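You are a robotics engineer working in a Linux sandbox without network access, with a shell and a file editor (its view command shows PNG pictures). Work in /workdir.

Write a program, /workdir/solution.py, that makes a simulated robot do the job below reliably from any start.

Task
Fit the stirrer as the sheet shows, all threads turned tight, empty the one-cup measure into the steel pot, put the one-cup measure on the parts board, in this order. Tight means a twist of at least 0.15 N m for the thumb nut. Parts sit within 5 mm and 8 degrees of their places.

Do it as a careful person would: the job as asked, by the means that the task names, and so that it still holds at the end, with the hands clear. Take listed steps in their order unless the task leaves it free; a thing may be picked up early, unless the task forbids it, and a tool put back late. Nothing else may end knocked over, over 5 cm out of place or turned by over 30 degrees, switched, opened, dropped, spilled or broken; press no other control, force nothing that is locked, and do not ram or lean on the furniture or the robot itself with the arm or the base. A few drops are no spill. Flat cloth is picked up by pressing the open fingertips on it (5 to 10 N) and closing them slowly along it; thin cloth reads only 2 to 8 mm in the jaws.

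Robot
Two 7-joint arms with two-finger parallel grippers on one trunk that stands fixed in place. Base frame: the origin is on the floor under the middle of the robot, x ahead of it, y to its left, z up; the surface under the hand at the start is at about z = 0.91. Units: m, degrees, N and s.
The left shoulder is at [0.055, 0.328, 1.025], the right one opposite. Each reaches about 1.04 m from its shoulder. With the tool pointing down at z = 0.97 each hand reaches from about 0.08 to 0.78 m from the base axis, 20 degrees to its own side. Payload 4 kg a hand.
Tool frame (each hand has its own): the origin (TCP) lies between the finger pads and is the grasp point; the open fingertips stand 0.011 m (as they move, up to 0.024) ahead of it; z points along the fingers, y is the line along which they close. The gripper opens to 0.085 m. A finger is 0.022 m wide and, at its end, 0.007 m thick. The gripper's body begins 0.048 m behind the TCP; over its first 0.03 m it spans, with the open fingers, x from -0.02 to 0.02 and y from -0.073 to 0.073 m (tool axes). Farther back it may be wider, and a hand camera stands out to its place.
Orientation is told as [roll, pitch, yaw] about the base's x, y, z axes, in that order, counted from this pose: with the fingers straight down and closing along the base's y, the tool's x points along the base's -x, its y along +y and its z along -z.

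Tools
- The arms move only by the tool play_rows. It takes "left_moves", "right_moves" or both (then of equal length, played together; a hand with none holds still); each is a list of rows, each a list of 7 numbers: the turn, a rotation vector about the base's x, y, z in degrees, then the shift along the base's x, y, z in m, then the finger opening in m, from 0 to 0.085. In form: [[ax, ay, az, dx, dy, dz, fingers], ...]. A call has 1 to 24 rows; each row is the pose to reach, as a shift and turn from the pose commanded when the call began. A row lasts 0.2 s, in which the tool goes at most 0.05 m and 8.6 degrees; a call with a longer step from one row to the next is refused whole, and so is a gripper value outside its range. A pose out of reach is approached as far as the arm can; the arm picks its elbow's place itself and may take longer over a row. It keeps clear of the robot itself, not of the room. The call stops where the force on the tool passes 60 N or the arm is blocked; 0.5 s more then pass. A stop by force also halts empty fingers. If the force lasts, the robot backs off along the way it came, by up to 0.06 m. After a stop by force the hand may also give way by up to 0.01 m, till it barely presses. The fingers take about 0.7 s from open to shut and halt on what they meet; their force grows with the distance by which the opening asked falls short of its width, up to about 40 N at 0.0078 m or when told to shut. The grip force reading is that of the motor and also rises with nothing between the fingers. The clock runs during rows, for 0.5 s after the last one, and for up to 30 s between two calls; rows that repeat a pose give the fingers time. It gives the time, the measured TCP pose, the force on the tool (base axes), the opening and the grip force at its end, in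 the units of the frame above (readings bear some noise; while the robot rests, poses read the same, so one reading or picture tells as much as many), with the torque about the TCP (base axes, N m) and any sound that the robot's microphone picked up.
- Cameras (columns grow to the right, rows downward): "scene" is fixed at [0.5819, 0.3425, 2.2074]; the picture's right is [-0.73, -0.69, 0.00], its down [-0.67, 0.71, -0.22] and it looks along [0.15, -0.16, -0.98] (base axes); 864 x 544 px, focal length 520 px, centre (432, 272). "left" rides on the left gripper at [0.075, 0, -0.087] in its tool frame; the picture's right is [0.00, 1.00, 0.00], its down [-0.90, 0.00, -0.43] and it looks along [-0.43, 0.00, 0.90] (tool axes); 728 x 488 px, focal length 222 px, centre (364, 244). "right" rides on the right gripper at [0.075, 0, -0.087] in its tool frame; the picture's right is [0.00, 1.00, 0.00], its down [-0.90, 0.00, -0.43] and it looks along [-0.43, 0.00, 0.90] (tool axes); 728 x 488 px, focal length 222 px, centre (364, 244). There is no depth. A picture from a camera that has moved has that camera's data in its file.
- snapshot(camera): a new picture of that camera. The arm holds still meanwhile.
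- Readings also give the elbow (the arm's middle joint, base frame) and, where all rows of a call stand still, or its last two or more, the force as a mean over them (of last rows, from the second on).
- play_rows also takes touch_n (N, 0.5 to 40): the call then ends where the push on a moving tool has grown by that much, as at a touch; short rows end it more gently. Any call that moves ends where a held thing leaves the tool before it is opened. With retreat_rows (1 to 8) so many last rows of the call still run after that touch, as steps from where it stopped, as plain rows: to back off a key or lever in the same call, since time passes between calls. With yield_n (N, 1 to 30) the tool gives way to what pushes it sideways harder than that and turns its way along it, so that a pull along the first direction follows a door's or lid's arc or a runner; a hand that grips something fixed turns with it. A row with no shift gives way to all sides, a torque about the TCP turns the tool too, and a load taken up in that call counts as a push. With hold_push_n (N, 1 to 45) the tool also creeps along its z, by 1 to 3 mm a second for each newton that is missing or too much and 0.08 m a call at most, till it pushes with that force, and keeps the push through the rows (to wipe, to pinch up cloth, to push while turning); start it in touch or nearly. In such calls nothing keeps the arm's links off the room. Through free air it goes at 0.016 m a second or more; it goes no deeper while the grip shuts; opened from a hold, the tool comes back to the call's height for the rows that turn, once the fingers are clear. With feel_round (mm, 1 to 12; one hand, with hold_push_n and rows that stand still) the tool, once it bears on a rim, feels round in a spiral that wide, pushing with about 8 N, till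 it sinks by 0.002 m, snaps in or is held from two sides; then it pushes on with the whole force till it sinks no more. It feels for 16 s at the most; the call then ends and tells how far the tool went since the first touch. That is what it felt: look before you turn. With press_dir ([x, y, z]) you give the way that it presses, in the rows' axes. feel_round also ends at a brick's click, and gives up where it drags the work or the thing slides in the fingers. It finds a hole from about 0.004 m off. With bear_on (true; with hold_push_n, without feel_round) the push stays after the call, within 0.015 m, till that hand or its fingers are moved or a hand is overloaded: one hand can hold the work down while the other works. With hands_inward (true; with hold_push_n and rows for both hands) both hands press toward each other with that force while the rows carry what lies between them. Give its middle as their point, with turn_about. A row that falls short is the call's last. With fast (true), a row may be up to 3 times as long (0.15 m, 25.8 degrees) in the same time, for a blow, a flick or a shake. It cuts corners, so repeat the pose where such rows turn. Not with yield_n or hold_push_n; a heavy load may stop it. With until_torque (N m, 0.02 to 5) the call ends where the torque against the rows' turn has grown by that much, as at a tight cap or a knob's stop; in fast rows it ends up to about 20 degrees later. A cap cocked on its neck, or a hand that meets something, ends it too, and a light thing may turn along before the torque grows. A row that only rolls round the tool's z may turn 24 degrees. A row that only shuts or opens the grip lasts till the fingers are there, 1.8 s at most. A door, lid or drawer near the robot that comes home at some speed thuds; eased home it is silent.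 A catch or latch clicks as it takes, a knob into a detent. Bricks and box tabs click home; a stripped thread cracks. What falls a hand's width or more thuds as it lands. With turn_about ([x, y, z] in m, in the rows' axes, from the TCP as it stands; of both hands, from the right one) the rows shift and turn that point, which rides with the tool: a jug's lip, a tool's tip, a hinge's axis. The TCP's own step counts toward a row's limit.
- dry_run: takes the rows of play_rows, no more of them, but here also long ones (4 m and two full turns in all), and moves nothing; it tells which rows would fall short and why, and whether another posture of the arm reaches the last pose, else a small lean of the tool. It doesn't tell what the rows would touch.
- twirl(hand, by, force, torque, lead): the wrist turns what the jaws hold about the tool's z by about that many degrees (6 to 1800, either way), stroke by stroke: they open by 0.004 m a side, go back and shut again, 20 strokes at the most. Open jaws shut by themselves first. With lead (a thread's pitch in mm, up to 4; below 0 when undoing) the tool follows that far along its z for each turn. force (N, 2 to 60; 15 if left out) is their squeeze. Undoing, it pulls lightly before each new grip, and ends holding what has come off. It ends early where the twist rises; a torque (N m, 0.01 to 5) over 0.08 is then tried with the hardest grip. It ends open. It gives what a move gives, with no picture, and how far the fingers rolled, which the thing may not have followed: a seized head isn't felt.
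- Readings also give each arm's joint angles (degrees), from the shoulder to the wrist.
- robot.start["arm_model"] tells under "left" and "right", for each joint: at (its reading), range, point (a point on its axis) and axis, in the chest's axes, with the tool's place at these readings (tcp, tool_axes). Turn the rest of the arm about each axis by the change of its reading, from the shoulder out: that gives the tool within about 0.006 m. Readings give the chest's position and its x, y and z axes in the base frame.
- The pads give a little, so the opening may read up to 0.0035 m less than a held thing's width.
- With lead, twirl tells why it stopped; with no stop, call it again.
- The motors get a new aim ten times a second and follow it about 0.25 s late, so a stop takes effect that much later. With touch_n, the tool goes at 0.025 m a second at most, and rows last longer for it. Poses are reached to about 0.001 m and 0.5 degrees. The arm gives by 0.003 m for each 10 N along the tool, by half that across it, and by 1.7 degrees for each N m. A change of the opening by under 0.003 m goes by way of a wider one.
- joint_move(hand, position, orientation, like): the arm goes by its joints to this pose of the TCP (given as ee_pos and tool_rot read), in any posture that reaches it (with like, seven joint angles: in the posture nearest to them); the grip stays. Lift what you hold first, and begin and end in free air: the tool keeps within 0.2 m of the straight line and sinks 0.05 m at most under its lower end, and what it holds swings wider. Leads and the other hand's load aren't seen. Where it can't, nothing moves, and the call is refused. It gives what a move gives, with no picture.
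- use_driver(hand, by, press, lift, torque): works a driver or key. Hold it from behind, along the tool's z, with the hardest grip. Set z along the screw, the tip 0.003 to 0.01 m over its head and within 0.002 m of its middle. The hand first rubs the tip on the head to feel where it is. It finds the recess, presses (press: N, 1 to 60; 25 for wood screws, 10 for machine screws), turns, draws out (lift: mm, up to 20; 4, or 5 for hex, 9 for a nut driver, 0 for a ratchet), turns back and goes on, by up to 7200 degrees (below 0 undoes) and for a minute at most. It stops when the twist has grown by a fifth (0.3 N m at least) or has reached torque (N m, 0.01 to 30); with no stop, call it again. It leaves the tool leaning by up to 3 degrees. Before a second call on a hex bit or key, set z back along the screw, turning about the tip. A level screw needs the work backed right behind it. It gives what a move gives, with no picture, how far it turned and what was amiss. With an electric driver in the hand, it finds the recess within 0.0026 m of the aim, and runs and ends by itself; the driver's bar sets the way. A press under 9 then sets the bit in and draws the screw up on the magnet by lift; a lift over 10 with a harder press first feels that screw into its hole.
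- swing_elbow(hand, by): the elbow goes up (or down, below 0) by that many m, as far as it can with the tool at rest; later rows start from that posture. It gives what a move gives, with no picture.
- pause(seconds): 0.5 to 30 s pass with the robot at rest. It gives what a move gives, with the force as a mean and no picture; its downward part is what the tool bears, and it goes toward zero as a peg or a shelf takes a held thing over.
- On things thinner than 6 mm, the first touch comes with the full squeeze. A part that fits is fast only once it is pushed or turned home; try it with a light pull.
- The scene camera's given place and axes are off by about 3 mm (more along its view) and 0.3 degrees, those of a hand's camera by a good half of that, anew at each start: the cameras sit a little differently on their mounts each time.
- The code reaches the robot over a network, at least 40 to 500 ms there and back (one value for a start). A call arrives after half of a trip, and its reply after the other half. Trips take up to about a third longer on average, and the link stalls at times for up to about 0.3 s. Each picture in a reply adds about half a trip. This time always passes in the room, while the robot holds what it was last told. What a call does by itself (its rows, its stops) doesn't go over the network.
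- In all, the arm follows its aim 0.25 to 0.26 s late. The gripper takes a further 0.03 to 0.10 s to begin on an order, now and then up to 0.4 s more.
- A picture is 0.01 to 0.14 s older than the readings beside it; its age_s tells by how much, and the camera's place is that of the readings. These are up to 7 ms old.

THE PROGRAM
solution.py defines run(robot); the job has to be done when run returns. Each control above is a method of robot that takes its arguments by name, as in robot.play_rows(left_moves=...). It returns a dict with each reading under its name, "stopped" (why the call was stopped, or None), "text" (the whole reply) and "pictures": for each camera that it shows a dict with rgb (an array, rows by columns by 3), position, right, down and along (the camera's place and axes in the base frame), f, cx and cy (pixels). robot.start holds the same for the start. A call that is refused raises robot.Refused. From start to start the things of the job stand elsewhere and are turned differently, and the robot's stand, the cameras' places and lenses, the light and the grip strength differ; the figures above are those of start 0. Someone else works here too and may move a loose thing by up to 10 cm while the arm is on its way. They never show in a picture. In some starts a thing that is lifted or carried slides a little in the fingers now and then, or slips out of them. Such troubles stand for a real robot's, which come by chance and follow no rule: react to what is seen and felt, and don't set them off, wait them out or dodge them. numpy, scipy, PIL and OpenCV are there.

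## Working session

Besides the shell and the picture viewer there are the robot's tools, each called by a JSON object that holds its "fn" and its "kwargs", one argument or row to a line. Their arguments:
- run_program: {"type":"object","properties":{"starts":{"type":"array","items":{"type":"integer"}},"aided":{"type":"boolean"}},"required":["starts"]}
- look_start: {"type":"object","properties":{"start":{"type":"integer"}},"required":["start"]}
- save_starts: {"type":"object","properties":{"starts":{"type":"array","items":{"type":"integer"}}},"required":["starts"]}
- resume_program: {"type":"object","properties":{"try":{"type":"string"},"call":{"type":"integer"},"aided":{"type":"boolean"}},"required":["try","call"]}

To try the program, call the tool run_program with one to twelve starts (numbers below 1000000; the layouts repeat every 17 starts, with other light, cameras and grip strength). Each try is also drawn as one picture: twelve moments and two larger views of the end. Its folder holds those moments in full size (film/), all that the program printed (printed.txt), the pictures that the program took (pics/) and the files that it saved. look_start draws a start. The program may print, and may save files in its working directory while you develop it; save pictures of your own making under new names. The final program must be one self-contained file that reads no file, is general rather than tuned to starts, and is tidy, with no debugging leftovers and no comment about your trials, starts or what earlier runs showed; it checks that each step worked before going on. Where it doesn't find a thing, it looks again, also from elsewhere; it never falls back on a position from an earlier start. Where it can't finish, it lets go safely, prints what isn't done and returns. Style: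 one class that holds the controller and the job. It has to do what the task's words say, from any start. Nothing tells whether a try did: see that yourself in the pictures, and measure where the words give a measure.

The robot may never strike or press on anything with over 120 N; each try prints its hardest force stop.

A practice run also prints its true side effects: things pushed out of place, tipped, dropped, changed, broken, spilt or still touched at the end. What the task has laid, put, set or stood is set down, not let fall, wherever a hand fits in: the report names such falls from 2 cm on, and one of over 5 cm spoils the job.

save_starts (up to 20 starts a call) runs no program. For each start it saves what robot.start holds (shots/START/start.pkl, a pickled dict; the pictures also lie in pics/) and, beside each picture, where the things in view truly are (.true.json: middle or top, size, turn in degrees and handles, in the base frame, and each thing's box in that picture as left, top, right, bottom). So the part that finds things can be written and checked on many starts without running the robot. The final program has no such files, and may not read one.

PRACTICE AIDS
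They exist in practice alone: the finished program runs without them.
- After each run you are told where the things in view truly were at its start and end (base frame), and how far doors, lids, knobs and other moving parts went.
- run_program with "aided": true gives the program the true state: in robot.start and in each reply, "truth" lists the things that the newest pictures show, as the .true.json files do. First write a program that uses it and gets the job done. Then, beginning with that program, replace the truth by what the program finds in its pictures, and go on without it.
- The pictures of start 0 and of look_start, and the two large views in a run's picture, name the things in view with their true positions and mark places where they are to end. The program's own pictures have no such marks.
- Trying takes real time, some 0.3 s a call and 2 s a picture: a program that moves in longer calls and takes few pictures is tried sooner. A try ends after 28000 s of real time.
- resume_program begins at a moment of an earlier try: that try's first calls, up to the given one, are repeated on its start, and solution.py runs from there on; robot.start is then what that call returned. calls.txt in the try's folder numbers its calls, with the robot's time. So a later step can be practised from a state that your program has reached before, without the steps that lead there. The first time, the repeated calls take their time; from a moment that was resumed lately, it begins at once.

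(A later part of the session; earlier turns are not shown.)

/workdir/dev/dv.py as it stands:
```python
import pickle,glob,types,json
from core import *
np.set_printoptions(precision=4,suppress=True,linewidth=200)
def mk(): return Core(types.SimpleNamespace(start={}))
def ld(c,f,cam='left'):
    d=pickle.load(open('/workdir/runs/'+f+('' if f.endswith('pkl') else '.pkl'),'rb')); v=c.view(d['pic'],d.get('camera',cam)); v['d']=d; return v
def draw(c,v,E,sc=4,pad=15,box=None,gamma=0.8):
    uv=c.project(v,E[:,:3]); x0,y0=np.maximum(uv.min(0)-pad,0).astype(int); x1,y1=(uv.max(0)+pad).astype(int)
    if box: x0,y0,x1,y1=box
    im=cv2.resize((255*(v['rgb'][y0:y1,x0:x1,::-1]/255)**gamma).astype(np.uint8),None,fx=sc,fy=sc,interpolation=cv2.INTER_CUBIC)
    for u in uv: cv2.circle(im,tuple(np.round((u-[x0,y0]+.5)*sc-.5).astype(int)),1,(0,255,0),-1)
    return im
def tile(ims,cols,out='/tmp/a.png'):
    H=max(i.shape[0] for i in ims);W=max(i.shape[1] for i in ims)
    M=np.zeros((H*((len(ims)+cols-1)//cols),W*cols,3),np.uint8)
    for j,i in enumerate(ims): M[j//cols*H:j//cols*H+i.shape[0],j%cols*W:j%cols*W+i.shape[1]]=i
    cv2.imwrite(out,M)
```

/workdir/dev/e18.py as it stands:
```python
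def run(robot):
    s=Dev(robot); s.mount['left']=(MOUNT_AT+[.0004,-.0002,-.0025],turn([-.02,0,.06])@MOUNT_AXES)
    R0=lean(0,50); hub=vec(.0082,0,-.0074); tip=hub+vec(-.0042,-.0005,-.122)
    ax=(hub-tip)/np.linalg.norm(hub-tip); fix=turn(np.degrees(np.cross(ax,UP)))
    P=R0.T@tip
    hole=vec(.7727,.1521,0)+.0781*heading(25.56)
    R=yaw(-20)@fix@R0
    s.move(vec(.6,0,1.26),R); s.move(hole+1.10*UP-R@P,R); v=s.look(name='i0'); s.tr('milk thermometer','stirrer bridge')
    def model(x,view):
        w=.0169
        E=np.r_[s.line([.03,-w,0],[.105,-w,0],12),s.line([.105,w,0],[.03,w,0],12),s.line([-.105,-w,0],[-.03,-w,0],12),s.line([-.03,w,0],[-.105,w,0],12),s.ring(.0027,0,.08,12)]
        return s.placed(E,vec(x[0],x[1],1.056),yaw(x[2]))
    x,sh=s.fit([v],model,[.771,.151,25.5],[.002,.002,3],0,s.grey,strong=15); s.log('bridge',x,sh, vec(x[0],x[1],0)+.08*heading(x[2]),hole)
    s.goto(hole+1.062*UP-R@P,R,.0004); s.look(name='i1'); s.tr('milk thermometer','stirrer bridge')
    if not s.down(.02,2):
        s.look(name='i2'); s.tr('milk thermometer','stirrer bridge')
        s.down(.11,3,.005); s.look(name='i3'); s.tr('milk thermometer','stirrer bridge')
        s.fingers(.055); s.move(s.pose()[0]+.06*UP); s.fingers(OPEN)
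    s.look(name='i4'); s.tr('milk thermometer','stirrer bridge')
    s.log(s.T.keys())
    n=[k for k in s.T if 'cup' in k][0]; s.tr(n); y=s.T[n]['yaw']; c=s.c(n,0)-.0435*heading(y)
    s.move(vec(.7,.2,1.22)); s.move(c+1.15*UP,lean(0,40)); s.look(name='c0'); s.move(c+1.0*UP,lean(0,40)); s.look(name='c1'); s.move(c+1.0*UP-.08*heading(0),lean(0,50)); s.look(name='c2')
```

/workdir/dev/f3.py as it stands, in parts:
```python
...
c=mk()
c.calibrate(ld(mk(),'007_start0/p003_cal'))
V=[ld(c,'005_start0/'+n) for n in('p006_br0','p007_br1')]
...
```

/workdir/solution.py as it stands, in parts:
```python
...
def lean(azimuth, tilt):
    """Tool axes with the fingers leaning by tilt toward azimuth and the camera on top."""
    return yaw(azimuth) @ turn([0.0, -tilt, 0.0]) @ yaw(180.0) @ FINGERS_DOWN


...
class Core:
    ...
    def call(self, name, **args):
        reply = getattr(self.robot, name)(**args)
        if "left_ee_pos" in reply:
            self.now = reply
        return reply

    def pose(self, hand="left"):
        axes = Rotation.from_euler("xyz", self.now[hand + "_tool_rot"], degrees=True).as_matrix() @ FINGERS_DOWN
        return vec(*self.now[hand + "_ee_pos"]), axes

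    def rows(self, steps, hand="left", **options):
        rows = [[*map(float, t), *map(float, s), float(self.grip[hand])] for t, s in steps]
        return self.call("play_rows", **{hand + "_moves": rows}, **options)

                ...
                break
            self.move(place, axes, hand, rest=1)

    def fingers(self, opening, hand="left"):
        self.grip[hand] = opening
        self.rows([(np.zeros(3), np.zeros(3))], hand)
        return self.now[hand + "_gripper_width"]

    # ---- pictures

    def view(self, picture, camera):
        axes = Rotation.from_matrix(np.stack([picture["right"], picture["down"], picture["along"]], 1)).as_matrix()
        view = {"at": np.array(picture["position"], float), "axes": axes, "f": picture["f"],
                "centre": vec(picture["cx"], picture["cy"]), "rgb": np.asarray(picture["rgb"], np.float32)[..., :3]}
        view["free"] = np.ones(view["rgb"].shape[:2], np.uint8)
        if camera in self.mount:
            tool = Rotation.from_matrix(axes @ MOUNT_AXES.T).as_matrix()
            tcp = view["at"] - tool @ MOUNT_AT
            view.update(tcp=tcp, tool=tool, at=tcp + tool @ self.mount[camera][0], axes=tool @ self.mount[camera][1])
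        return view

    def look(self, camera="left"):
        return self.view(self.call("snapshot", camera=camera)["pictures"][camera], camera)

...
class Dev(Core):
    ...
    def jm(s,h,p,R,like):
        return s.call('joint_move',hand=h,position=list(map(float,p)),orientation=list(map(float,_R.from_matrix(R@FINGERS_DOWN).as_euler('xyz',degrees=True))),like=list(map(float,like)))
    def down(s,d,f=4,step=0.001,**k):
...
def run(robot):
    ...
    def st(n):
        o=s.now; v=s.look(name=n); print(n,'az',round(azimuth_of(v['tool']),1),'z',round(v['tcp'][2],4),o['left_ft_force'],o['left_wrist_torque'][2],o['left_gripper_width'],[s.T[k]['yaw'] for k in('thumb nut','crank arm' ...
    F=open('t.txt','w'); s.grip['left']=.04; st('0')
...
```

View /tmp/a.png

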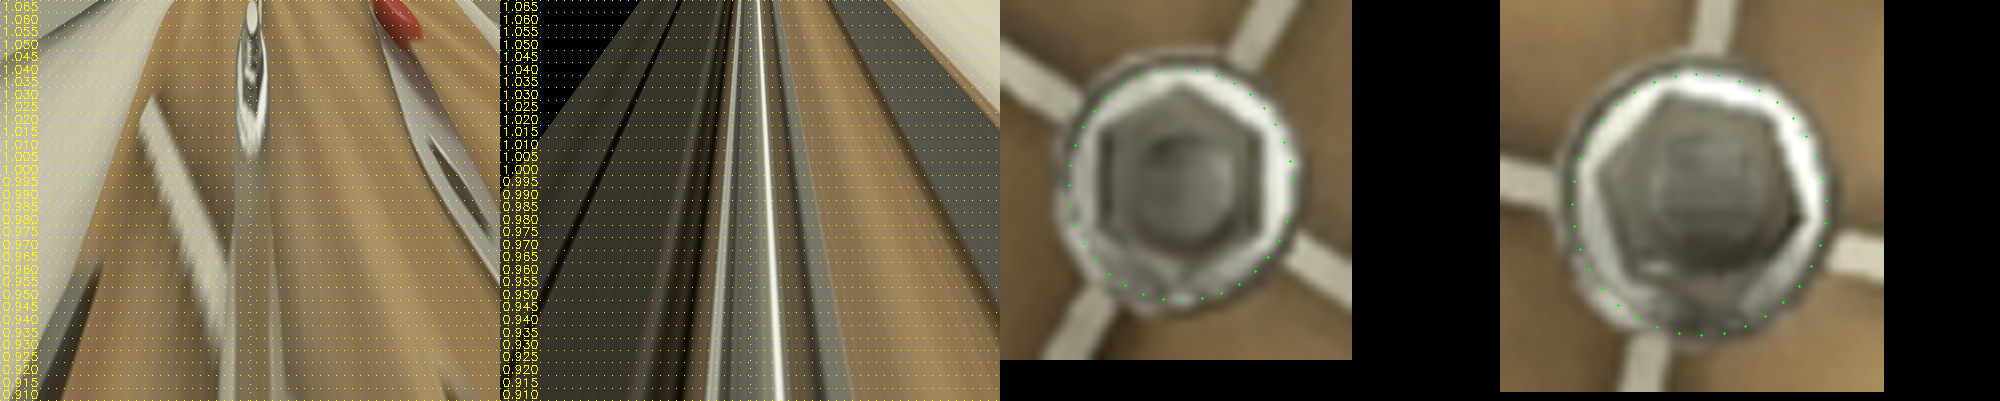

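```bash
mkdir -p /workdir/dev && cd /workdir/dev && cat > job.py <<'E'
"""Fits a pot stirrer, empties a measuring cup into the pot and puts the cup on the parts board.

The left arm does the work and the right one lends its camera. Things are found by matching their
outlines in the pictures, are measured again in the fingers and are set down by touch.
A pose is a place and a matrix of axes in the base frame; lengths are in m, angles in degrees.
"""
import cv2
import numpy as np
from scipy.spatial.transform import Rotation


def vec(*values):
    return np.array(values, float)


def length(v):
    return float(np.linalg.norm(v))


def turn(rotvec):
    return Rotation.from_rotvec(np.array(rotvec, float), degrees=True).as_matrix()


def turn_of(matrix):
    return Rotation.from_matrix(matrix).as_rotvec(degrees=True)


def yaw(angle):
    return turn([0, 0, angle])


def heading(angle):
    return yaw(angle)[:, 0]


def bearing(v):
    return float(np.degrees(np.arctan2(v[1], v[0])))


def wrap(angle, period=360.0):
    return (angle + period / 2) % period - period / 2


def at_height(place, z):
    return vec(place[0], place[1], z)


def lean(azimuth, tilt):
    """Tool axes with the fingers leaning by tilt toward azimuth and the camera on top."""
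    return yaw(azimuth) @ turn([0, 180 - tilt, 0]) @ yaw(180)


def azimuth_of(tool):
    return wrap(bearing(tool[:, 1]) + 90)


# An outline has one row a point: place, counter-clockwise tangent, shade of the inside, depth of the side below.
DARK, BRIGHT, ANY = 1, -1, 0


def ring(radius, z=0.0, shade=ANY, depth=0.0, x=0.0, n=36, gap=0.0):
    a = np.radians(np.linspace(gap, 360 - gap, 2 * n + 1)[1::2])
    return np.c_[x + radius * np.cos(a), radius * np.sin(a), 0 * a + z, -np.sin(a), np.cos(a), 0 * a, 0 * a + shade, 0 * a + depth]


def line(a, b, shade=ANY, depth=0.0, n=10):
    a, b = vec(*a), vec(*b)
    return np.c_[np.linspace(a, b, n), np.tile([*(b - a) / length(b - a), shade, depth], (n, 1))]


def sides(a, b, *more):
    """The line from a to b and its mirror image about the x axis."""
    return np.r_[line(a, b, *more), line(vec(1, -1, 1) * b, vec(1, -1, 1) * a, *more)]


def placed(outline, place, axes):
    return np.c_[outline[:, :3] @ axes.T + place, outline[:, 3:6] @ axes.T, outline[:, 6:]]


def repeated(outline, times):
    return np.concatenate([placed(outline, np.zeros(3), yaw(360 * k / times)) for k in range(times)])


def hexagon(across, z=0.0):
    return repeated(line([across / 2, -across / 6, z], [across / 2, across / 6, z], n=3), 6)


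UP = vec(0, 0, 1)
OPEN = 0.085
FINGERS_DOWN = np.diag([-1.0, 1.0, -1.0])
SHOULDER, WRIST_TO_TCP, LONGEST, SHORTEST = vec(0.055, 0.328, 1.025), 0.3095, 0.705, 0.30
RIGHT_PARK = vec(0.42, -0.64, 1.18), lean(-15, 45)

# A hand camera in its tool frame: its place, and its right, down and along as columns.
MOUNT_AT = vec(0.075, 0, -0.0874)
MOUNT_AXES = np.array([[0, -0.90276, -0.43016], [1, 0, 0], [0, -0.43016, 0.90276]])
# Edges of one half of the open gripper as its camera sees them (tool frame, from and to).
GRIPPER_EDGES = 1e-3 * np.array([
    [11.05, -47.88, 6.81, 11.08, -42.20, 6.70], [8.99, -40.66, 6.21, -9.02, -42.66, 10.54],
    [-11.04, -42.75, 8.31, -11.01, -42.63, -25.04], [19.38, -29.13, -49.72, 19.37, -19.97, -60.38],
    [17.40, -13.04, -53.12, 17.37, -7.29, -53.11], [16.91, -6.22, -53.03, 16.96, -1.75, -54.27],
    [13.47, -68.55, -67.46, 13.43, -71.66, -43.46], [19.60, -26.61, -70.00, 19.94, -36.78, -58.01],
    [6.21, -67.10, -32.76, 6.20, -61.87, -30.83]])

# Heights of the work: the counter and board, and the pot with the stirrer's parts seated.
COUNTER = 0.91
BOARD_TOP = COUNTER + 0.008
POT_FLOOR, RIM, BRIDGE_TOP, SHAFT_TOP = COUNTER + vec(0.023, 0.136, 0.146, 0.152)
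CRANK_TOP, STUD_TOP, NUT_TOP, DIAL_TOP = COUNTER + vec(0.161, 0.171, 0.177, 0.166)
# Lengths of the parts: the crank from hole to knob, the bridge between its holes, the thermometer, the cup.
CRANK_ARM, HOLE_SPACING, STEM, CUP_RADIUS, CUP_HEIGHT = 0.0455, 0.08, 0.123, 0.0388, 0.052

# For each thing: its outline, the turn after which that looks the same (0: any), and the height of its origin.
SHAPES = {
    "pot": (ring(0.1045, n=72), 0, RIM),
    "pot handle": (sides([0.16, -0.01, -0.01], [0.28, -0.01, 0.012], ANY, 0, 16), 360, RIM),
    "board": (repeated(np.r_[line([-0.19, -0.105, 0], [0.19, -0.105, 0], n=20),
                             line([0.2, -0.09, 0], [0.2, 0.09, 0], n=12)], 2), 180, BOARD_TOP),
    "paddle": (repeated(np.r_[sides([0.018, -0.002, 0.01], [0.082, -0.002, 0.01], BRIGHT, 0.01, 7),
                              line([0.087, -0.0005, 0.01], [0.087, 0.0005, 0.01], BRIGHT, n=2)], 4), 90, BOARD_TOP),
    "shaft": (ring(0.0057, shade=BRIGHT, n=24), 0, SHAFT_TOP),
    "hex": (hexagon(0.008, 0.006), 60, SHAFT_TOP),
    "bridge": (repeated(np.r_[line([-0.105, -0.0169, 0], [0.105, -0.0169, 0], DARK, 0.01, 22),
                              line([0.1174, -0.009, 0], [0.1174, 0.009, 0], DARK, n=5)], 2), 180, BOARD_TOP + 0.026),
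    "crank": (np.r_[sides([-0.0515, -0.0116, 0], [-0.0175, -0.0102, 0], ANY, 0.006, 10), ring(0.0113, 0.031, n=20),
                    placed(hexagon(0.0089), vec(-CRANK_ARM, 0, 0), np.eye(3))], 360, BOARD_TOP + 0.008),
    "nut": (ring(0.0125, shade=DARK, depth=0.014), 0, BOARD_TOP + 0.016),
    "stud": (ring(0.0027, n=12), 0, STUD_TOP),
    "thermometer": (np.r_[ring(0.0182, n=36), ring(0.0015, 0.0, DARK, n=12)], 0, BOARD_TOP + STEM),
    "cup": (np.r_[ring(CUP_RADIUS, n=40, gap=25), sides([0.05, -0.0074, -0.002], [0.11, -0.0093, -0.002], ANY, 0, 10),
                  line([0.126, -0.002, -0.002], [0.126, 0.002, -0.002], n=3)], 360, COUNTER + CUP_HEIGHT),
}
# For each grip: the point aimed at (thing's frame), how far that lies ahead of the TCP, opening before, width held.
GRIPS = {
    "paddle": (vec(0, 0, 0.102), 0.0, 0.05, 0.0125),
    "bridge": (vec(0, 0, 0.009), 0.0, 0.06, 0.034),
    "crank": (vec(0, 0, 0.030), 0.0078, 0.045, 0.0225),
    "nut": (vec(0, 0, 0.0075), 0.0093, 0.045, 0.0255),
    "thermometer": (vec(0, 0, 0.002), 0.0112, 0.06, 0.038),
    "cup": (vec(0.068, 0, 0), 0.0, 0.045, 0.018),
}


class StirrerJob:
    def __init__(self, robot):
        self.robot = robot
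        self.now = robot.start
        self.opening = {"left": OPEN, "right": OPEN}
        self.mount = {hand: (MOUNT_AT, MOUNT_AXES) for hand in self.opening}
        self.held = None  # name, place and axes in the tool frame
        self.pot = self.handle = self.board = self.shaft = self.hex = self.hole = None

    # ---------------------------------------------------------------- arms

    def call(self, name, **args):
        reply = getattr(self.robot, name)(**args)
        if "left_ee_pos" in reply:
            self.now = reply
        return reply

    def pose(self, hand="left"):
        axes = Rotation.from_euler("xyz", self.now[hand + "_tool_rot"], degrees=True).as_matrix() @ FINGERS_DOWN
        return vec(*self.now[hand + "_ee_pos"]), axes

    def follow(self, poses, hand="left", **options):
        """Plays poses (place, axes and, if it changes, the opening), one a row. Tells why it stopped, if it did."""
        place, axes = self.pose(hand)
        for first in range(0, len(poses), 24):
            rows = []
            for pose in poses[first:first + 24]:
                self.opening[hand] = pose[2] if len(pose) > 2 else self.opening[hand]
                rows.append([float(v) for v in (*turn_of(pose[1] @ axes.T), *(pose[0] - place), self.opening[hand])])
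            stopped = self.call("play_rows", **{hand + "_moves": rows}, **options)["stopped"]
            if self.held and self.now["left_gripper_width"] < GRIPS[self.held[0]][3] / 2:
                name, self.held = self.held[0], None
                raise RuntimeError(f"the {name} left the fingers")
            if stopped:
                return stopped
            place, axes = pose[:2]
        return None

    @staticmethod
    def path(start, end, step=0.035, swing=7.0):
        """Eased poses from start to end; the hand never swings round through pointing at the robot."""
        around = azimuth_of(end[1]) - azimuth_of(start[1])
        spin = turn_of(yaw(-around) @ end[1] @ start[1].T)
        n = int(np.ceil(max(length(end[0] - start[0]) / step, length(spin + around * UP) / swing, 1)))
        speed = np.ones(n) if n < 3 else np.r_[0.35, 0.7, np.ones(n - 2), 0.7, 0.35]
        return [(start[0] + k * (end[0] - start[0]), yaw(k * around) @ turn(k * spin) @ start[1])
                for k in np.cumsum(speed) / speed.sum()]

    def move(self, *stops, hand="left", step=0.035):
        """Goes through free air by way of these poses."""
        poses = [self.pose(hand)]
        for stop in stops:
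            poses += self.path(poses[-1], stop, step)
        stopped = self.follow(poses[1:] + poses[-1:], hand)
        if stopped or length(self.pose(hand)[0] - stops[-1][0]) > 0.01:
            raise RuntimeError(f"the {hand} hand did not get where it should ({stopped or 'out of reach'})")

    def travel(self, place, axes, over=COUNTER + 0.25):
        """Goes up, across at that height or more, and down."""
        here, tool = self.pose()
        up, down = at_height(here, max(here[2], over)), at_height(place, max(place[2], over))
        self.move((up, tool), (down, axes), (place, axes), step=0.025 if self.held else 0.04)

    def settle(self, place, axes, point=np.zeros(3)):
        """Brings a point that rides with the tool exactly to where this pose has it, each time from above."""
        self.move((place, axes))
        for _ in range(4):
            here, tool = self.pose()
            miss = place + axes @ point - here - tool @ point
            if length(miss[:2]) < 0.0004 and abs(miss[2]) < 0.001:
                break
            self.follow([(here + miss + 0.003 * UP, tool)] * 2 + [(here + miss, tool)] * 3)

    def lower(self, depth, force=3.0, step=0.001):
        """Goes straight down by depth at the most. Tells whether it touched something."""
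        here, tool = self.pose()
        drops = np.linspace(0, depth, int(np.ceil(depth / step)) + 1)[1:]
        return bool(self.follow([(here - drop * UP, tool) for drop in drops], touch_n=force))

    def rise(self, by):
        here, tool = self.pose()
        self.move((here + by * UP, tool), step=0.015)

    def fingers(self, opening):
        if opening:
            self.held = None
        self.follow([(*self.pose(), opening)])
        return self.now["left_gripper_width"]

    def change_posture(self, hand, place, axes, like):
        angles = Rotation.from_matrix(axes @ FINGERS_DOWN).as_euler("xyz", degrees=True)
        self.call("joint_move", hand=hand, position=place.tolist(), orientation=angles.tolist(), like=like)

    @staticmethod
    def stretch(place, axes):
        return length(place - WRIST_TO_TCP * axes[:, 2] - SHOULDER)

    def tilt_for(self, place, azimuth, least=40):
        """The steepest lean of the tool with which the left arm reaches this place."""
        return next((tilt for tilt in range(least, 60, 2) if self.stretch(place, lean(azimuth, tilt)) < LONGEST), 60)

    def outward(self, place):
        return bearing(place - SHOULDER)

    # ---------------------------------------------------------------- pictures

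    def view(self, picture, camera):
        axes = Rotation.from_matrix(np.stack([picture["right"], picture["down"], picture["along"]], 1)).as_matrix()
        view = {"at": vec(*picture["position"]), "axes": axes, "f": picture["f"],
                "centre": vec(picture["cx"], picture["cy"]), "rgb": np.asarray(picture["rgb"], np.float32)[..., :3]}
        view["free"] = np.ones(view["rgb"].shape[:2], np.uint8)
        if camera in self.mount:
            tool = Rotation.from_matrix(axes @ MOUNT_AXES.T).as_matrix()
            tcp = view["at"] - tool @ MOUNT_AT
            view.update(tcp=tcp, tool=tool, at=tcp + tool @ self.mount[camera][0], axes=tool @ self.mount[camera][1])
            self.hide_gripper(view, self.now[camera + "_gripper_width"])
        return view

    def hide_gripper(self, view, width):
        def box(x, ys, zs):
            return [(a, b, c) for a in (-x, x) for b in ys for c in zs]

        tip = np.interp(width, [0.025, 0.04, 0.06, 0.078, 0.085], [0.025, 0.023, 0.0195, 0.0145, 0.012])
        pad = width / 2 - 0.0005
        for part in (box(0.0115, (pad, pad + 0.009), (tip, tip - 0.04)) + box(0.0115, (pad + 0.016,), (tip - 0.028,)),
                     box(0.018, (pad + 0.003, pad + 0.021), (tip - 0.045, tip - 0.05))
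                     + box(0.021, (0.016, 0.043 + 0.4 * width), (-0.07,)),
                     box(0.021, (0, 0.03), (-0.052, -0.08))):
            for side in (1, -1):
                corners = self.project(view, view["tcp"] + np.array(part) * [1, side, 1] @ view["tool"].T)
                cv2.fillConvexPoly(view["free"], cv2.convexHull(np.round(corners).astype(np.int32)), 0)

    def look(self, camera="left"):
        return self.view(self.call("snapshot", camera=camera)["pictures"][camera], camera)

    @staticmethod
    def project(view, points):
        local = (points - view["at"]) @ view["axes"]
        return local[..., :2] / np.maximum(local[..., 2:], 1e-3) * view["f"] + view["centre"] - 0.5

    def sample(self, view, points):
        """The picture's colours at a grid of points, and which of them are in plain view."""
        at = self.project(view, points).astype(np.float32)
        return (cv2.remap(view["rgb"], at, None, cv2.INTER_LINEAR, borderMode=cv2.BORDER_REPLICATE),
                cv2.remap(view["free"], at, None, cv2.INTER_NEAREST))

    @staticmethod
    def grid(centre, cells, cell):
        x, y = np.meshgrid(*2 * [cell * np.arange(-cells, cells + 1)], indexing="ij")
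        return centre + np.dstack([x, y, 0 * x])

    def edge_field(self, view, points):
        """Over a level grid: the edges' direction (doubled, and toward the bright side), and what is in view."""
        rgb, free = self.sample(view, points)
        light = cv2.GaussianBlur(np.log(rgb + 25), None, 1.0)
        dx, dy = np.gradient(light, axis=(0, 1))
        power = (dx * dx + dy * dy).mean(2) + 0.02 ** 2
        field = [(dx * dx - dy * dy).mean(2) / power, (2 * dx * dy).mean(2) / power,
                 dx.mean(2) / np.sqrt(power), dy.mean(2) / np.sqrt(power), 0 * power + 1]
        return np.dstack(field).astype(np.float32) * cv2.erode(free, np.ones((3, 3)))[..., None]

    def search(self, view, name, around, reach, angles=None):
        """The place within reach and the angle at which a thing's outline matches best, and that match (0 to 1)."""
        outline, period, _ = SHAPES[name]
        size = np.linalg.norm(outline[:, :2], axis=1).max()
        cell = max(1.1 * length(view["at"] - around) / view["f"], size / 100)
        cells, margin = int(reach / cell) + 1, int(size / cell) + 2
        levels, level_of = np.unique(np.round(outline[:, 2] / 0.005) * 0.005, return_inverse=True)
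        fields = [self.edge_field(view, self.grid(around + z * UP, cells + margin, cell)) for z in levels]
        if angles is None:
            angles = np.arange(0, period, np.degrees(2 * cell / size)) if period else [0.0]
        best = (around, 0.0, -1.0)
        for angle in angles:
            points, total = placed(outline, np.zeros(3), yaw(angle)), 0
            for (x, y, _, ty, tx, _, shade, _), level in zip(points, level_of):
                nx, ny = tx, -ty
                match = [0, 0, shade * nx, shade * ny, 0] if shade else [nx * nx - ny * ny, 2 * nx * ny, 0, 0, 0]
                i, j = margin + round(x / cell), margin + round(y / cell)
                total += cv2.transform(fields[level][i:i + 2 * cells + 1, j:j + 2 * cells + 1], vec(match, [0, 0, 0, 0, 1]))
            score = total[..., 0] / np.maximum(np.sqrt(total[..., 1] * len(points)), 0.5 * len(points))
            i, j = np.unravel_index(score.argmax(), score.shape)
            if score[i, j] > best[2]:
                best = (around + cell * vec(i - cells, j - cells, 0), angle, float(score[i, j]))
        return best

    def edges_near(self, view, outline, reach):
        """For each point of an outline, the strongest step of the picture across it within reach pixels."""
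        at = self.project(view, outline[:, :3])
        along = self.project(view, outline[:, :3] + 1e-4 * outline[:, 3:6]) - at
        along /= np.linalg.norm(along, axis=1, keepdims=True) + 1e-12
        normal = np.c_[-along[:, 1], along[:, 0]]
        s = np.arange(-reach - 1.0, reach + 1.01, 0.25)
        across = at[:, None] + s[:, None] * normal[:, None]
        profile = sum(cv2.remap(view["rgb"], (across + k * along[:, None]).astype(np.float32), None, cv2.INTER_CUBIC,
                                borderMode=cv2.BORDER_REPLICATE) for k in (-1, 0, 1)) / 3
        rise, shade = profile[:, 6:] - profile[:, :-6], outline[:, 6:7]
        rise = np.where(shade == ANY, np.sqrt((rise ** 2).mean(2)), rise.mean(2) * shade)
        k, i = rise[:, 1:-1].argmax(1) + 1, np.arange(len(at))
        a, b, c = rise[i, k - 1], rise[i, k], rise[i, k + 1]
        offset = s[k + 3] + 0.25 * np.clip(0.5 * (a - c) / np.minimum(a - 2 * b + c, -1e-9), -1, 1)
        free = cv2.remap(view["free"], at[None].astype(np.float32), None, cv2.INTER_NEAREST)[0] > 0
        return at + offset[:, None] * normal, normal, np.where((b >= a) & (b >= c) & (b > 0), b, 0.0), free

    def fit(self, view, outline, place, axes, shift, spin, reaches=(5, 3, 2, 1.5), strong=15.0):
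        """Shifts and turns an outline, by about that much along and about each axis, till it lies on the edges seen.

        Gives its pose and the share of its visible points that met an edge."""
        points = placed(outline, place, axes)
        facing = (np.cross(points[:, 3:6], axes[:, 2]) * (view["at"] - points[:, :3])).sum(1) > 0
        outline = outline - np.outer(facing * outline[:, 7], np.eye(8)[2])

        def pose(x):
            return place + x[:3] * shift, turn(x[3:6] * spin) @ axes

        def miss(x):
            at = self.project(view, placed(outline, *pose(x))[:, :3])
            return ((at - target) * normal).sum(1) + 0.2 * x[6] * outline[:, 6]

        x = np.zeros(7)
        for reach in reaches:
            target, normal, strength, free = self.edges_near(view, placed(outline, *pose(x)), reach)
            for _ in range(4):
                r = miss(x)
                slope = np.stack([miss(x + 1e-3 * e) - r for e in np.eye(7)], 1) / 1e-3
                weight = 4 * free * np.clip(strength / strong, 0, 1) ** 2 / (1 + (4 * r / reach) ** 2)
                x = x - np.linalg.solve(slope.T * weight @ slope + np.eye(7), slope.T * weight @ r + x)
        met = free & (abs(miss(x)) < 0.8) & (strength > strong / 3)
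        return *pose(x), met.sum() / max(free.sum(), 0.3 * len(free))

    def calibrate(self, hand):
        """Finds how a camera sits on its mount from the outline of the open gripper."""
        half = np.concatenate([line(e[:3] - MOUNT_AT, e[3:] - MOUNT_AT, BRIGHT) for e in GRIPPER_EDGES])
        view = self.look(hand)
        view.update(at=np.zeros(3), axes=MOUNT_AXES, free=np.ones_like(view["free"]))
        outline = np.r_[half, half * [1, -1, 1, -1, 1, -1, 1, 1]]
        place, axes, share = self.fit(view, outline, np.zeros(3), np.eye(3), 0.002, 0.15, (12, 8, 4, 2, 1.5), 25.0)
        if share > 0.6:
            self.mount[hand] = (MOUNT_AT - axes.T @ place, axes.T @ MOUNT_AXES)
        return share > 0.6

    def reddest(self, view, around, reach):
        """The middle of the red knob."""
        points = self.grid(around + 0.031 * UP, int(reach / 0.001), 0.001)
        rgb, free = self.sample(view, points)
        red = ((rgb[..., 0] > 1.9 * rgb[..., 1] + 10) & (rgb[..., 0] > 1.9 * rgb[..., 2]) & (free > 0)).astype(np.float32)
        score = cv2.GaussianBlur(red, None, 7) - cv2.GaussianBlur(red, None, 20)
        return at_height(points[np.unravel_index(score.argmax(), score.shape)], around[2]) if score.max() > 0.15 else None

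    def find(self, name, view, around, reach, rise=0.004):
        """A thing's place and angle, if it is seen within reach of a place and at about that height."""
        if name == "crank":
            around, reach = self.reddest(view, around, reach), 0.008
            if around is None:
                return None
        place, angle, score = self.search(view, name, around, reach)
        outline, period, _ = SHAPES[name]
        place, axes, share = self.fit(view, outline, place, yaw(angle), vec(0.003, 0.003, rise), vec(0, 0, 3 * bool(period)))
        self.note(name, place, axes, score, share)
        return (place, bearing(axes[:, 0])) if score > 0.4 and share > 0.4 else None

    def note(self, *what):
        pass

    def seek(self, name, around, reach):
        """Looks for a thing on the counter from high up, and from elsewhere if need be."""
        around = at_height(around, SHAPES[name][2])
        for aside in (0.0, 0.1, -0.1):
            place = vec(np.clip(around[0] - 0.1, 0.36, 0.55), around[1] + aside, COUNTER + 0.31)
            self.opening["left"] = OPEN
            self.travel(place, lean(self.outward(place) / 3, 30))
            seen = self.find(name, self.look(), around, reach)
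            if seen:
                return seen
        raise RuntimeError(f"the {name} is not to be seen")

    # ---------------------------------------------------------------- gripping

    @staticmethod
    def grip_pose(name, place, angle, tool):
        aim, ahead = GRIPS[name][:2]
        return place + yaw(angle) @ aim - ahead * tool[:, 2], tool

    def grasp(self, name, seen, tool_for):
        """Closes the fingers on a thing, looking again at each stage; tool_for gives the tool's axes for its pose."""
        opening, width = GRIPS[name][2:]
        for _ in range(5):
            place, tool = self.grip_pose(name, *seen, tool_for(*seen))
            self.travel(place + 0.06 * UP, tool, place[2] + 0.06 if length(self.pose()[0] - place) < 0.15 else COUNTER + 0.22)
            last, seen = seen, self.find(name, self.look(), seen[0], 0.12)
            if not seen:
                raise RuntimeError(f"the {name} is not where it was")
            if length((seen[0] - last[0])[:2]) > 0.015:
                continue
            place, tool = self.grip_pose(name, *seen, tool_for(*seen))
            self.opening["left"] = opening
            self.move((place + 0.04 * UP, tool))
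            if self.lower(0.04, 5.0, 0.005):
                raise RuntimeError(f"something is in the way to the {name}")
            view = self.look()
            still = self.find(name, view, seen[0], 0.006)
            if still and length(self.grip_pose(name, *still, tool)[0] - view["tcp"]) < 0.005:
                self.move(self.grip_pose(name, *still, tool))
                if abs(self.fingers(0.0) - width) > 0.003:
                    raise RuntimeError(f"the fingers did not close properly on the {name}")
                here, tool = self.pose()
                self.held = name, tool.T @ (still[0] - here), tool.T @ yaw(still[1])
                return still
        raise RuntimeError(f"the {name} does not stay in its place")

    def pick(self, name, tool_for, lift=0.03):
        seen = self.grasp(name, self.seek(name, self.board[0], 0.3), tool_for)
        self.rise(lift)
        return seen

    def measure_held(self, view, extra=None, spin=(3, 3, 3)):
        """Measures again how the thing sits in the fingers."""
        name, offset, turned = self.held
        outline = SHAPES[name][0] if extra is None else np.r_[SHAPES[name][0], extra]
        place, axes = view["tcp"] + view["tool"] @ offset, view["tool"] @ turned
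        place, axes, share = self.fit(view, outline, place, axes, 0.002, vec(*spin), (8, 5, 3, 2, 1.5))
        self.note("held " + name, place, axes, 0, share)
        if share > 0.45:
            self.held = name, view["tool"].T @ (place - view["tcp"]), view["tool"].T @ axes

    def holding_at(self, place, angle):
        """The tool's pose that has the held thing upright at this place and angle."""
        _, offset, turned = self.held
        tool = yaw(angle) @ turned.T
        return place - tool @ offset, tool

    def held_place(self):
        here, tool = self.pose()
        return here + tool @ self.held[1]

    def let_go(self, clear=0.05):
        self.fingers(GRIPS[self.held[0]][2])
        self.rise(clear)

    # ---------------------------------------------------------------- the pot

    def find_handle(self, view):
        _, angle, score = self.search(view, "pot handle", self.pot, 0.0)
        self.note("handle", self.pot, yaw(angle), score, 0)
        if score > 0.3:
            self.handle = wrap(angle)
        return score > 0.3

    def check_pot(self, view):
        """Measures the pot again and, if it has been moved, moves along what is known of the parts in it."""
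        seen = self.find("pot", view, self.pot, 0.12, 0.0)
        if not seen:
            raise RuntimeError("the pot is not where it was")
        shift, self.pot = seen[0] - self.pot, seen[0]
        if length(shift) < 0.003:
            return True
        self.find_handle(view)
        if self.shaft is not None:
            self.shaft = self.shaft + shift
        return False

    def above_pot(self, z, azimuth=None):
        azimuth = self.outward(self.pot) if azimuth is None else azimuth
        place = at_height(self.pot, z)
        return place, lean(azimuth, self.tilt_for(place, azimuth))

    def find_shaft(self, name, z):
        """Looks straight down on the paddle's shaft or its stud with the TCP at this height."""
        _, tool = self.above_pot(z)
        self.opening["left"] = OPEN
        for _ in range(2):
            place = at_height(self.shaft - tool @ MOUNT_AT, z)
            self.move((place, tool))
            view = self.look()
            seen = self.find(name, view, at_height(self.shaft, SHAPES[name][2]), 0.006 if name == "shaft" else 0.003, 0.0)
            if seen:
                self.shaft = at_height(seen[0], SHAFT_TOP)
                return view
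            z += 0.015
        raise RuntimeError(f"the paddle's {name} is not to be seen")

    # ---------------------------------------------------------------- the steps

    def prepare(self):
        rows = [[0, 0, 0, 0, 0, z, OPEN] for z in (0.02, 0.05, 0.07)]
        self.call("play_rows", left_moves=rows, right_moves=rows)
        self.change_posture("right", *RIGHT_PARK, [20, 4, 0, 90, 0, 50, 0])
        self.change_posture("left", vec(0.5, 0.2, COUNTER + 0.31), lean(-5, 30), [9, 4, 0, 78, 0, 68, 0])
        for hand in ("left", "right"):
            self.calibrate(hand)
        self.pot = self.seek("pot", vec(0.7, 0.2, 0), 0.3)[0]
        self.move(self.above_pot(COUNTER + 0.29))
        view = self.look()
        self.check_pot(view)
        if not self.find_handle(view):
            raise RuntimeError("the pot's handle is not to be seen")
        self.board = self.seek("board", vec(0.48, -0.1, 0), 0.25)

    def fit_paddle(self):
        def tool_for(place, angle):
            azimuth = np.clip(self.outward(self.pot) - wrap(self.handle - angle, 90), -70, 10)
            return lean(azimuth, self.tilt_for(at_height(self.pot, RIM + 0.15), self.outward(self.pot)))

        _, angle = self.pick("paddle", tool_for)
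        angle += wrap(self.handle - angle, 90)
        self.travel(*self.holding_at(at_height(self.pot, RIM + 0.045), angle), RIM + 0.15)
        for _ in range(3):
            view = self.look()
            self.measure_held(view, ring(0.0057, SHAFT_TOP - POT_FLOOR, BRIGHT, n=24))
            steady = self.check_pot(view)
            self.move(self.holding_at(at_height(self.pot, RIM + 0.045), angle))
            if steady:
                break
        self.lower(RIM + 0.03 - POT_FLOOR, 5.0, 0.005) or self.lower(0.025)
        if abs(self.held_place()[2] - POT_FLOOR) > 0.008:
            raise RuntimeError("the paddle did not reach the pot's floor")
        self.let_go(0.07)
        self.shaft = at_height(self.pot, SHAFT_TOP)
        self.find_shaft("shaft", SHAFT_TOP + 0.04)

    def fit_bridge(self):
        goal = wrap(self.handle + 90, 180)
        tilt = self.tilt_for(at_height(self.pot, RIM + 0.1), goal)
        _, angle = self.pick("bridge", lambda _, angle: lean(wrap(angle + 60, 180) - 60, tilt))
        goal += angle - (wrap(angle + 60, 180) - 60)
        holes = ring(0.0076, n=16)
        self.travel(*self.holding_at(at_height(self.shaft, RIM + 0.085), goal), RIM + 0.1)
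        for _ in range(3):
            view = self.look()
            self.measure_held(view, holes, (1, 1, 2))
            steady = self.check_pot(view)
            self.move(self.holding_at(at_height(self.shaft, STUD_TOP + 0.025), goal))
            if steady:
                break
        self.settle(*self.holding_at(at_height(self.shaft, STUD_TOP + 0.015), goal), self.held[1])
        self.lower(0.05)
        if BRIDGE_TOP + 0.005 < self.held_place()[2] < STUD_TOP + 0.003:
            self.follow([self.pose()] * 8, feel_round=3, hold_push_n=10, press_dir=[0, 0, -1])
        if abs(self.held_place()[2] - BRIDGE_TOP) > 0.005:
            raise RuntimeError("the bridge did not go down over the shaft")
        self.let_go()
        view = self.find_shaft("shaft", SHAFT_TOP + 0.03)
        _, angle, score = self.search(view, "hex", self.shaft, 0.0, np.arange(0, 60, 3))
        _, axes, share = self.fit(view, SHAPES["hex"][0], self.shaft, yaw(angle), vec(0.0003, 0.0003, 0), vec(0, 0, 4), (2, 1.5))
        self.note("hex", self.shaft, axes, score, share)
        self.hex = self.handle + wrap(bearing(axes[:, 0]) - self.handle, 60)

    def fit_crank(self):
        def knob(z):
            return at_height(self.shaft + CRANK_ARM * heading(self.hex), z)

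        tilt = self.tilt_for(knob(RIM + 0.11), self.hex + 90)
        self.pick("crank", lambda _, angle: lean(angle + 90, tilt))
        self.travel(*self.holding_at(knob(RIM + 0.07), self.hex), RIM + 0.11)
        for _ in range(3):
            view = self.look()
            self.measure_held(view, None, (2, 2, 2))
            steady = self.check_pot(view)
            self.move(self.holding_at(knob(STUD_TOP + 0.02), self.hex))
            if steady:
                break
        hole = self.held[1] - CRANK_ARM * self.held[2][:, 0]
        self.settle(*self.holding_at(knob(STUD_TOP + 0.012), self.hex), hole)
        self.lower(0.03)
        if abs(self.held_place()[2] - CRANK_TOP) > 0.004:
            raise RuntimeError("the crank did not go down over the hex")
        self.let_go(0.035)
        self.find_shaft("stud", STUD_TOP + 0.055)

    def nut_pose(self, azimuth, tilt, top=NUT_TOP):
        return self.grip_pose("nut", at_height(self.shaft, top), 0.0, lean(azimuth, tilt))

    def stroke_range(self):
        """The tool's tilt and the azimuths between which the hand turns the nut."""
        middle = self.outward(self.shaft)
        tilt = self.tilt_for(at_height(self.shaft, NUT_TOP + 0.02), middle + 36)
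        return tilt, middle + 36, middle - 36

    def turned(self, by, rate):
        """Poses that turn the tool about the shaft."""
        here, tool = self.pose()
        return [(self.shaft + yaw(a) @ (here - self.shaft), yaw(a) @ tool)
                for a in np.linspace(0, by, int(np.ceil(abs(by) / rate)) + 1)[1:]]

    def fit_nut(self):
        tilt, first, last = self.stroke_range()
        self.pick("nut", lambda *_: lean(-70, tilt))
        angle = first + 70
        self.travel(*self.holding_at(at_height(self.shaft, STUD_TOP + 0.06), angle), RIM + 0.11)
        for _ in range(3):
            view = self.look()
            steady = self.check_pot(view)
            self.move(self.holding_at(at_height(self.shaft, STUD_TOP + 0.03), angle))
            if steady:
                break
        self.settle(*self.holding_at(at_height(self.shaft, STUD_TOP + 0.02), angle), self.held[1])
        self.lower(0.015)
        if self.held_place()[2] > NUT_TOP + 0.008:
            raise RuntimeError("the nut did not go on to the stud")
        self.follow([self.pose()] * 3 + self.turned(last - first, 8.0), hold_push_n=8, press_dir=[0, 0, -1])
        self.fingers(0.036)

    def tighten_nut(self):
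        tilt, first, last = self.stroke_range()
        self.move(self.nut_pose(first, tilt))
        for _ in range(50):
            here, tool = self.pose()
            poses = [(here, tool, 0.0)] * 2 + self.turned(last - first, 8.2)
            poses += [(*poses[-1], 0.036)] + [self.nut_pose(a, tilt) for a in np.linspace(last, first, 11)[1:]]
            if self.follow(poses, until_torque=0.13, hold_push_n=12, press_dir=[0, 0, -1]):
                break
        else:
            raise RuntimeError("the nut does not come to its seat")
        for start in (first, first - 15, first - 7):
            self.fingers(0.036)
            self.move(self.nut_pose(start, tilt, NUT_TOP + 0.002))
            self.fingers(0.0)
            self.follow([(self.pose()[0] - drop * UP, self.pose()[1]) for drop in (0.006, 0.013, 0.013)])
            if self.follow(self.turned(-48, 2.0), until_torque=0.27):
                break
        else:
            raise RuntimeError("the nut does not get tight")
        self.fingers(0.036)
        self.rise(0.05)

    def align_stirrer(self):
        """Turns and slides the whole stirrer by its nut till it stands as the sheet shows."""
        tilt = self.stroke_range()[0]
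        for _ in range(3):
            self.opening["left"] = OPEN
            self.move(self.above_pot(RIM + 0.11))
            view = self.look()
            self.check_pot(view)
            bridge = self.find("bridge", view, at_height(self.shaft, BRIDGE_TOP), 0.012, 0.0)
            crank = self.find("crank", view, at_height(self.shaft, CRANK_TOP), 0.07, 0.0)
            if not (bridge and crank):
                raise RuntimeError("the stirrer is not to be seen")
            self.shaft = at_height(crank[0] - CRANK_ARM * heading(crank[1]), SHAFT_TOP)
            self.bridge = bridge
            twist, shift = wrap(self.handle - crank[1]), at_height(self.pot - self.shaft, 0)
            if abs(twist) < 3 and length(shift) < 0.002:
                return
            twist = np.clip(twist, -60, 60)
            place, tool = self.nut_pose(self.outward(self.shaft) - twist / 2, tilt)
            self.opening["left"] = 0.045
            self.move((place + 0.03 * UP, tool), (place, tool))
            self.fingers(0.0)
            poses = self.turned(twist, 3.0) + self.turned(twist, 3.0)[-1:] * 3
            self.follow([(p + shift * (k + 1) / len(poses), a) for k, (p, a) in enumerate(poses)])
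            self.shaft = self.shaft + shift
            self.fingers(0.045)
            self.rise(0.04)

    def find_hole(self):
        """Finds the bridge's small hole, at whichever end it is."""
        guess = at_height(self.shaft + HOLE_SPACING * heading(wrap(self.handle + 90, 180)), BRIDGE_TOP)
        place = at_height(guess, RIM + 0.095)
        azimuth = self.outward(place)
        self.opening["left"] = OPEN
        self.travel(place, lean(azimuth, self.tilt_for(place, azimuth)), RIM + 0.1)
        view = self.look()
        seen = self.find("bridge", view, at_height(self.shaft, BRIDGE_TOP), 0.012, 0.0)
        if not seen:
            raise RuntimeError("the bridge is not to be seen")
        guess = seen[0] + HOLE_SPACING * heading(wrap(seen[1], 180))
        self.hole, axes, share = self.fit(view, ring(0.0027, n=16), guess, np.eye(3), vec(0.0005, 0.0005, 0), 0.0, (2, 1.5))
        self.note("hole", self.hole, axes, length(self.hole - guess) * 1e3, share)

    def measure_stem(self):
        """Shows the thermometer to the right camera from two sides and finds where its tip is."""
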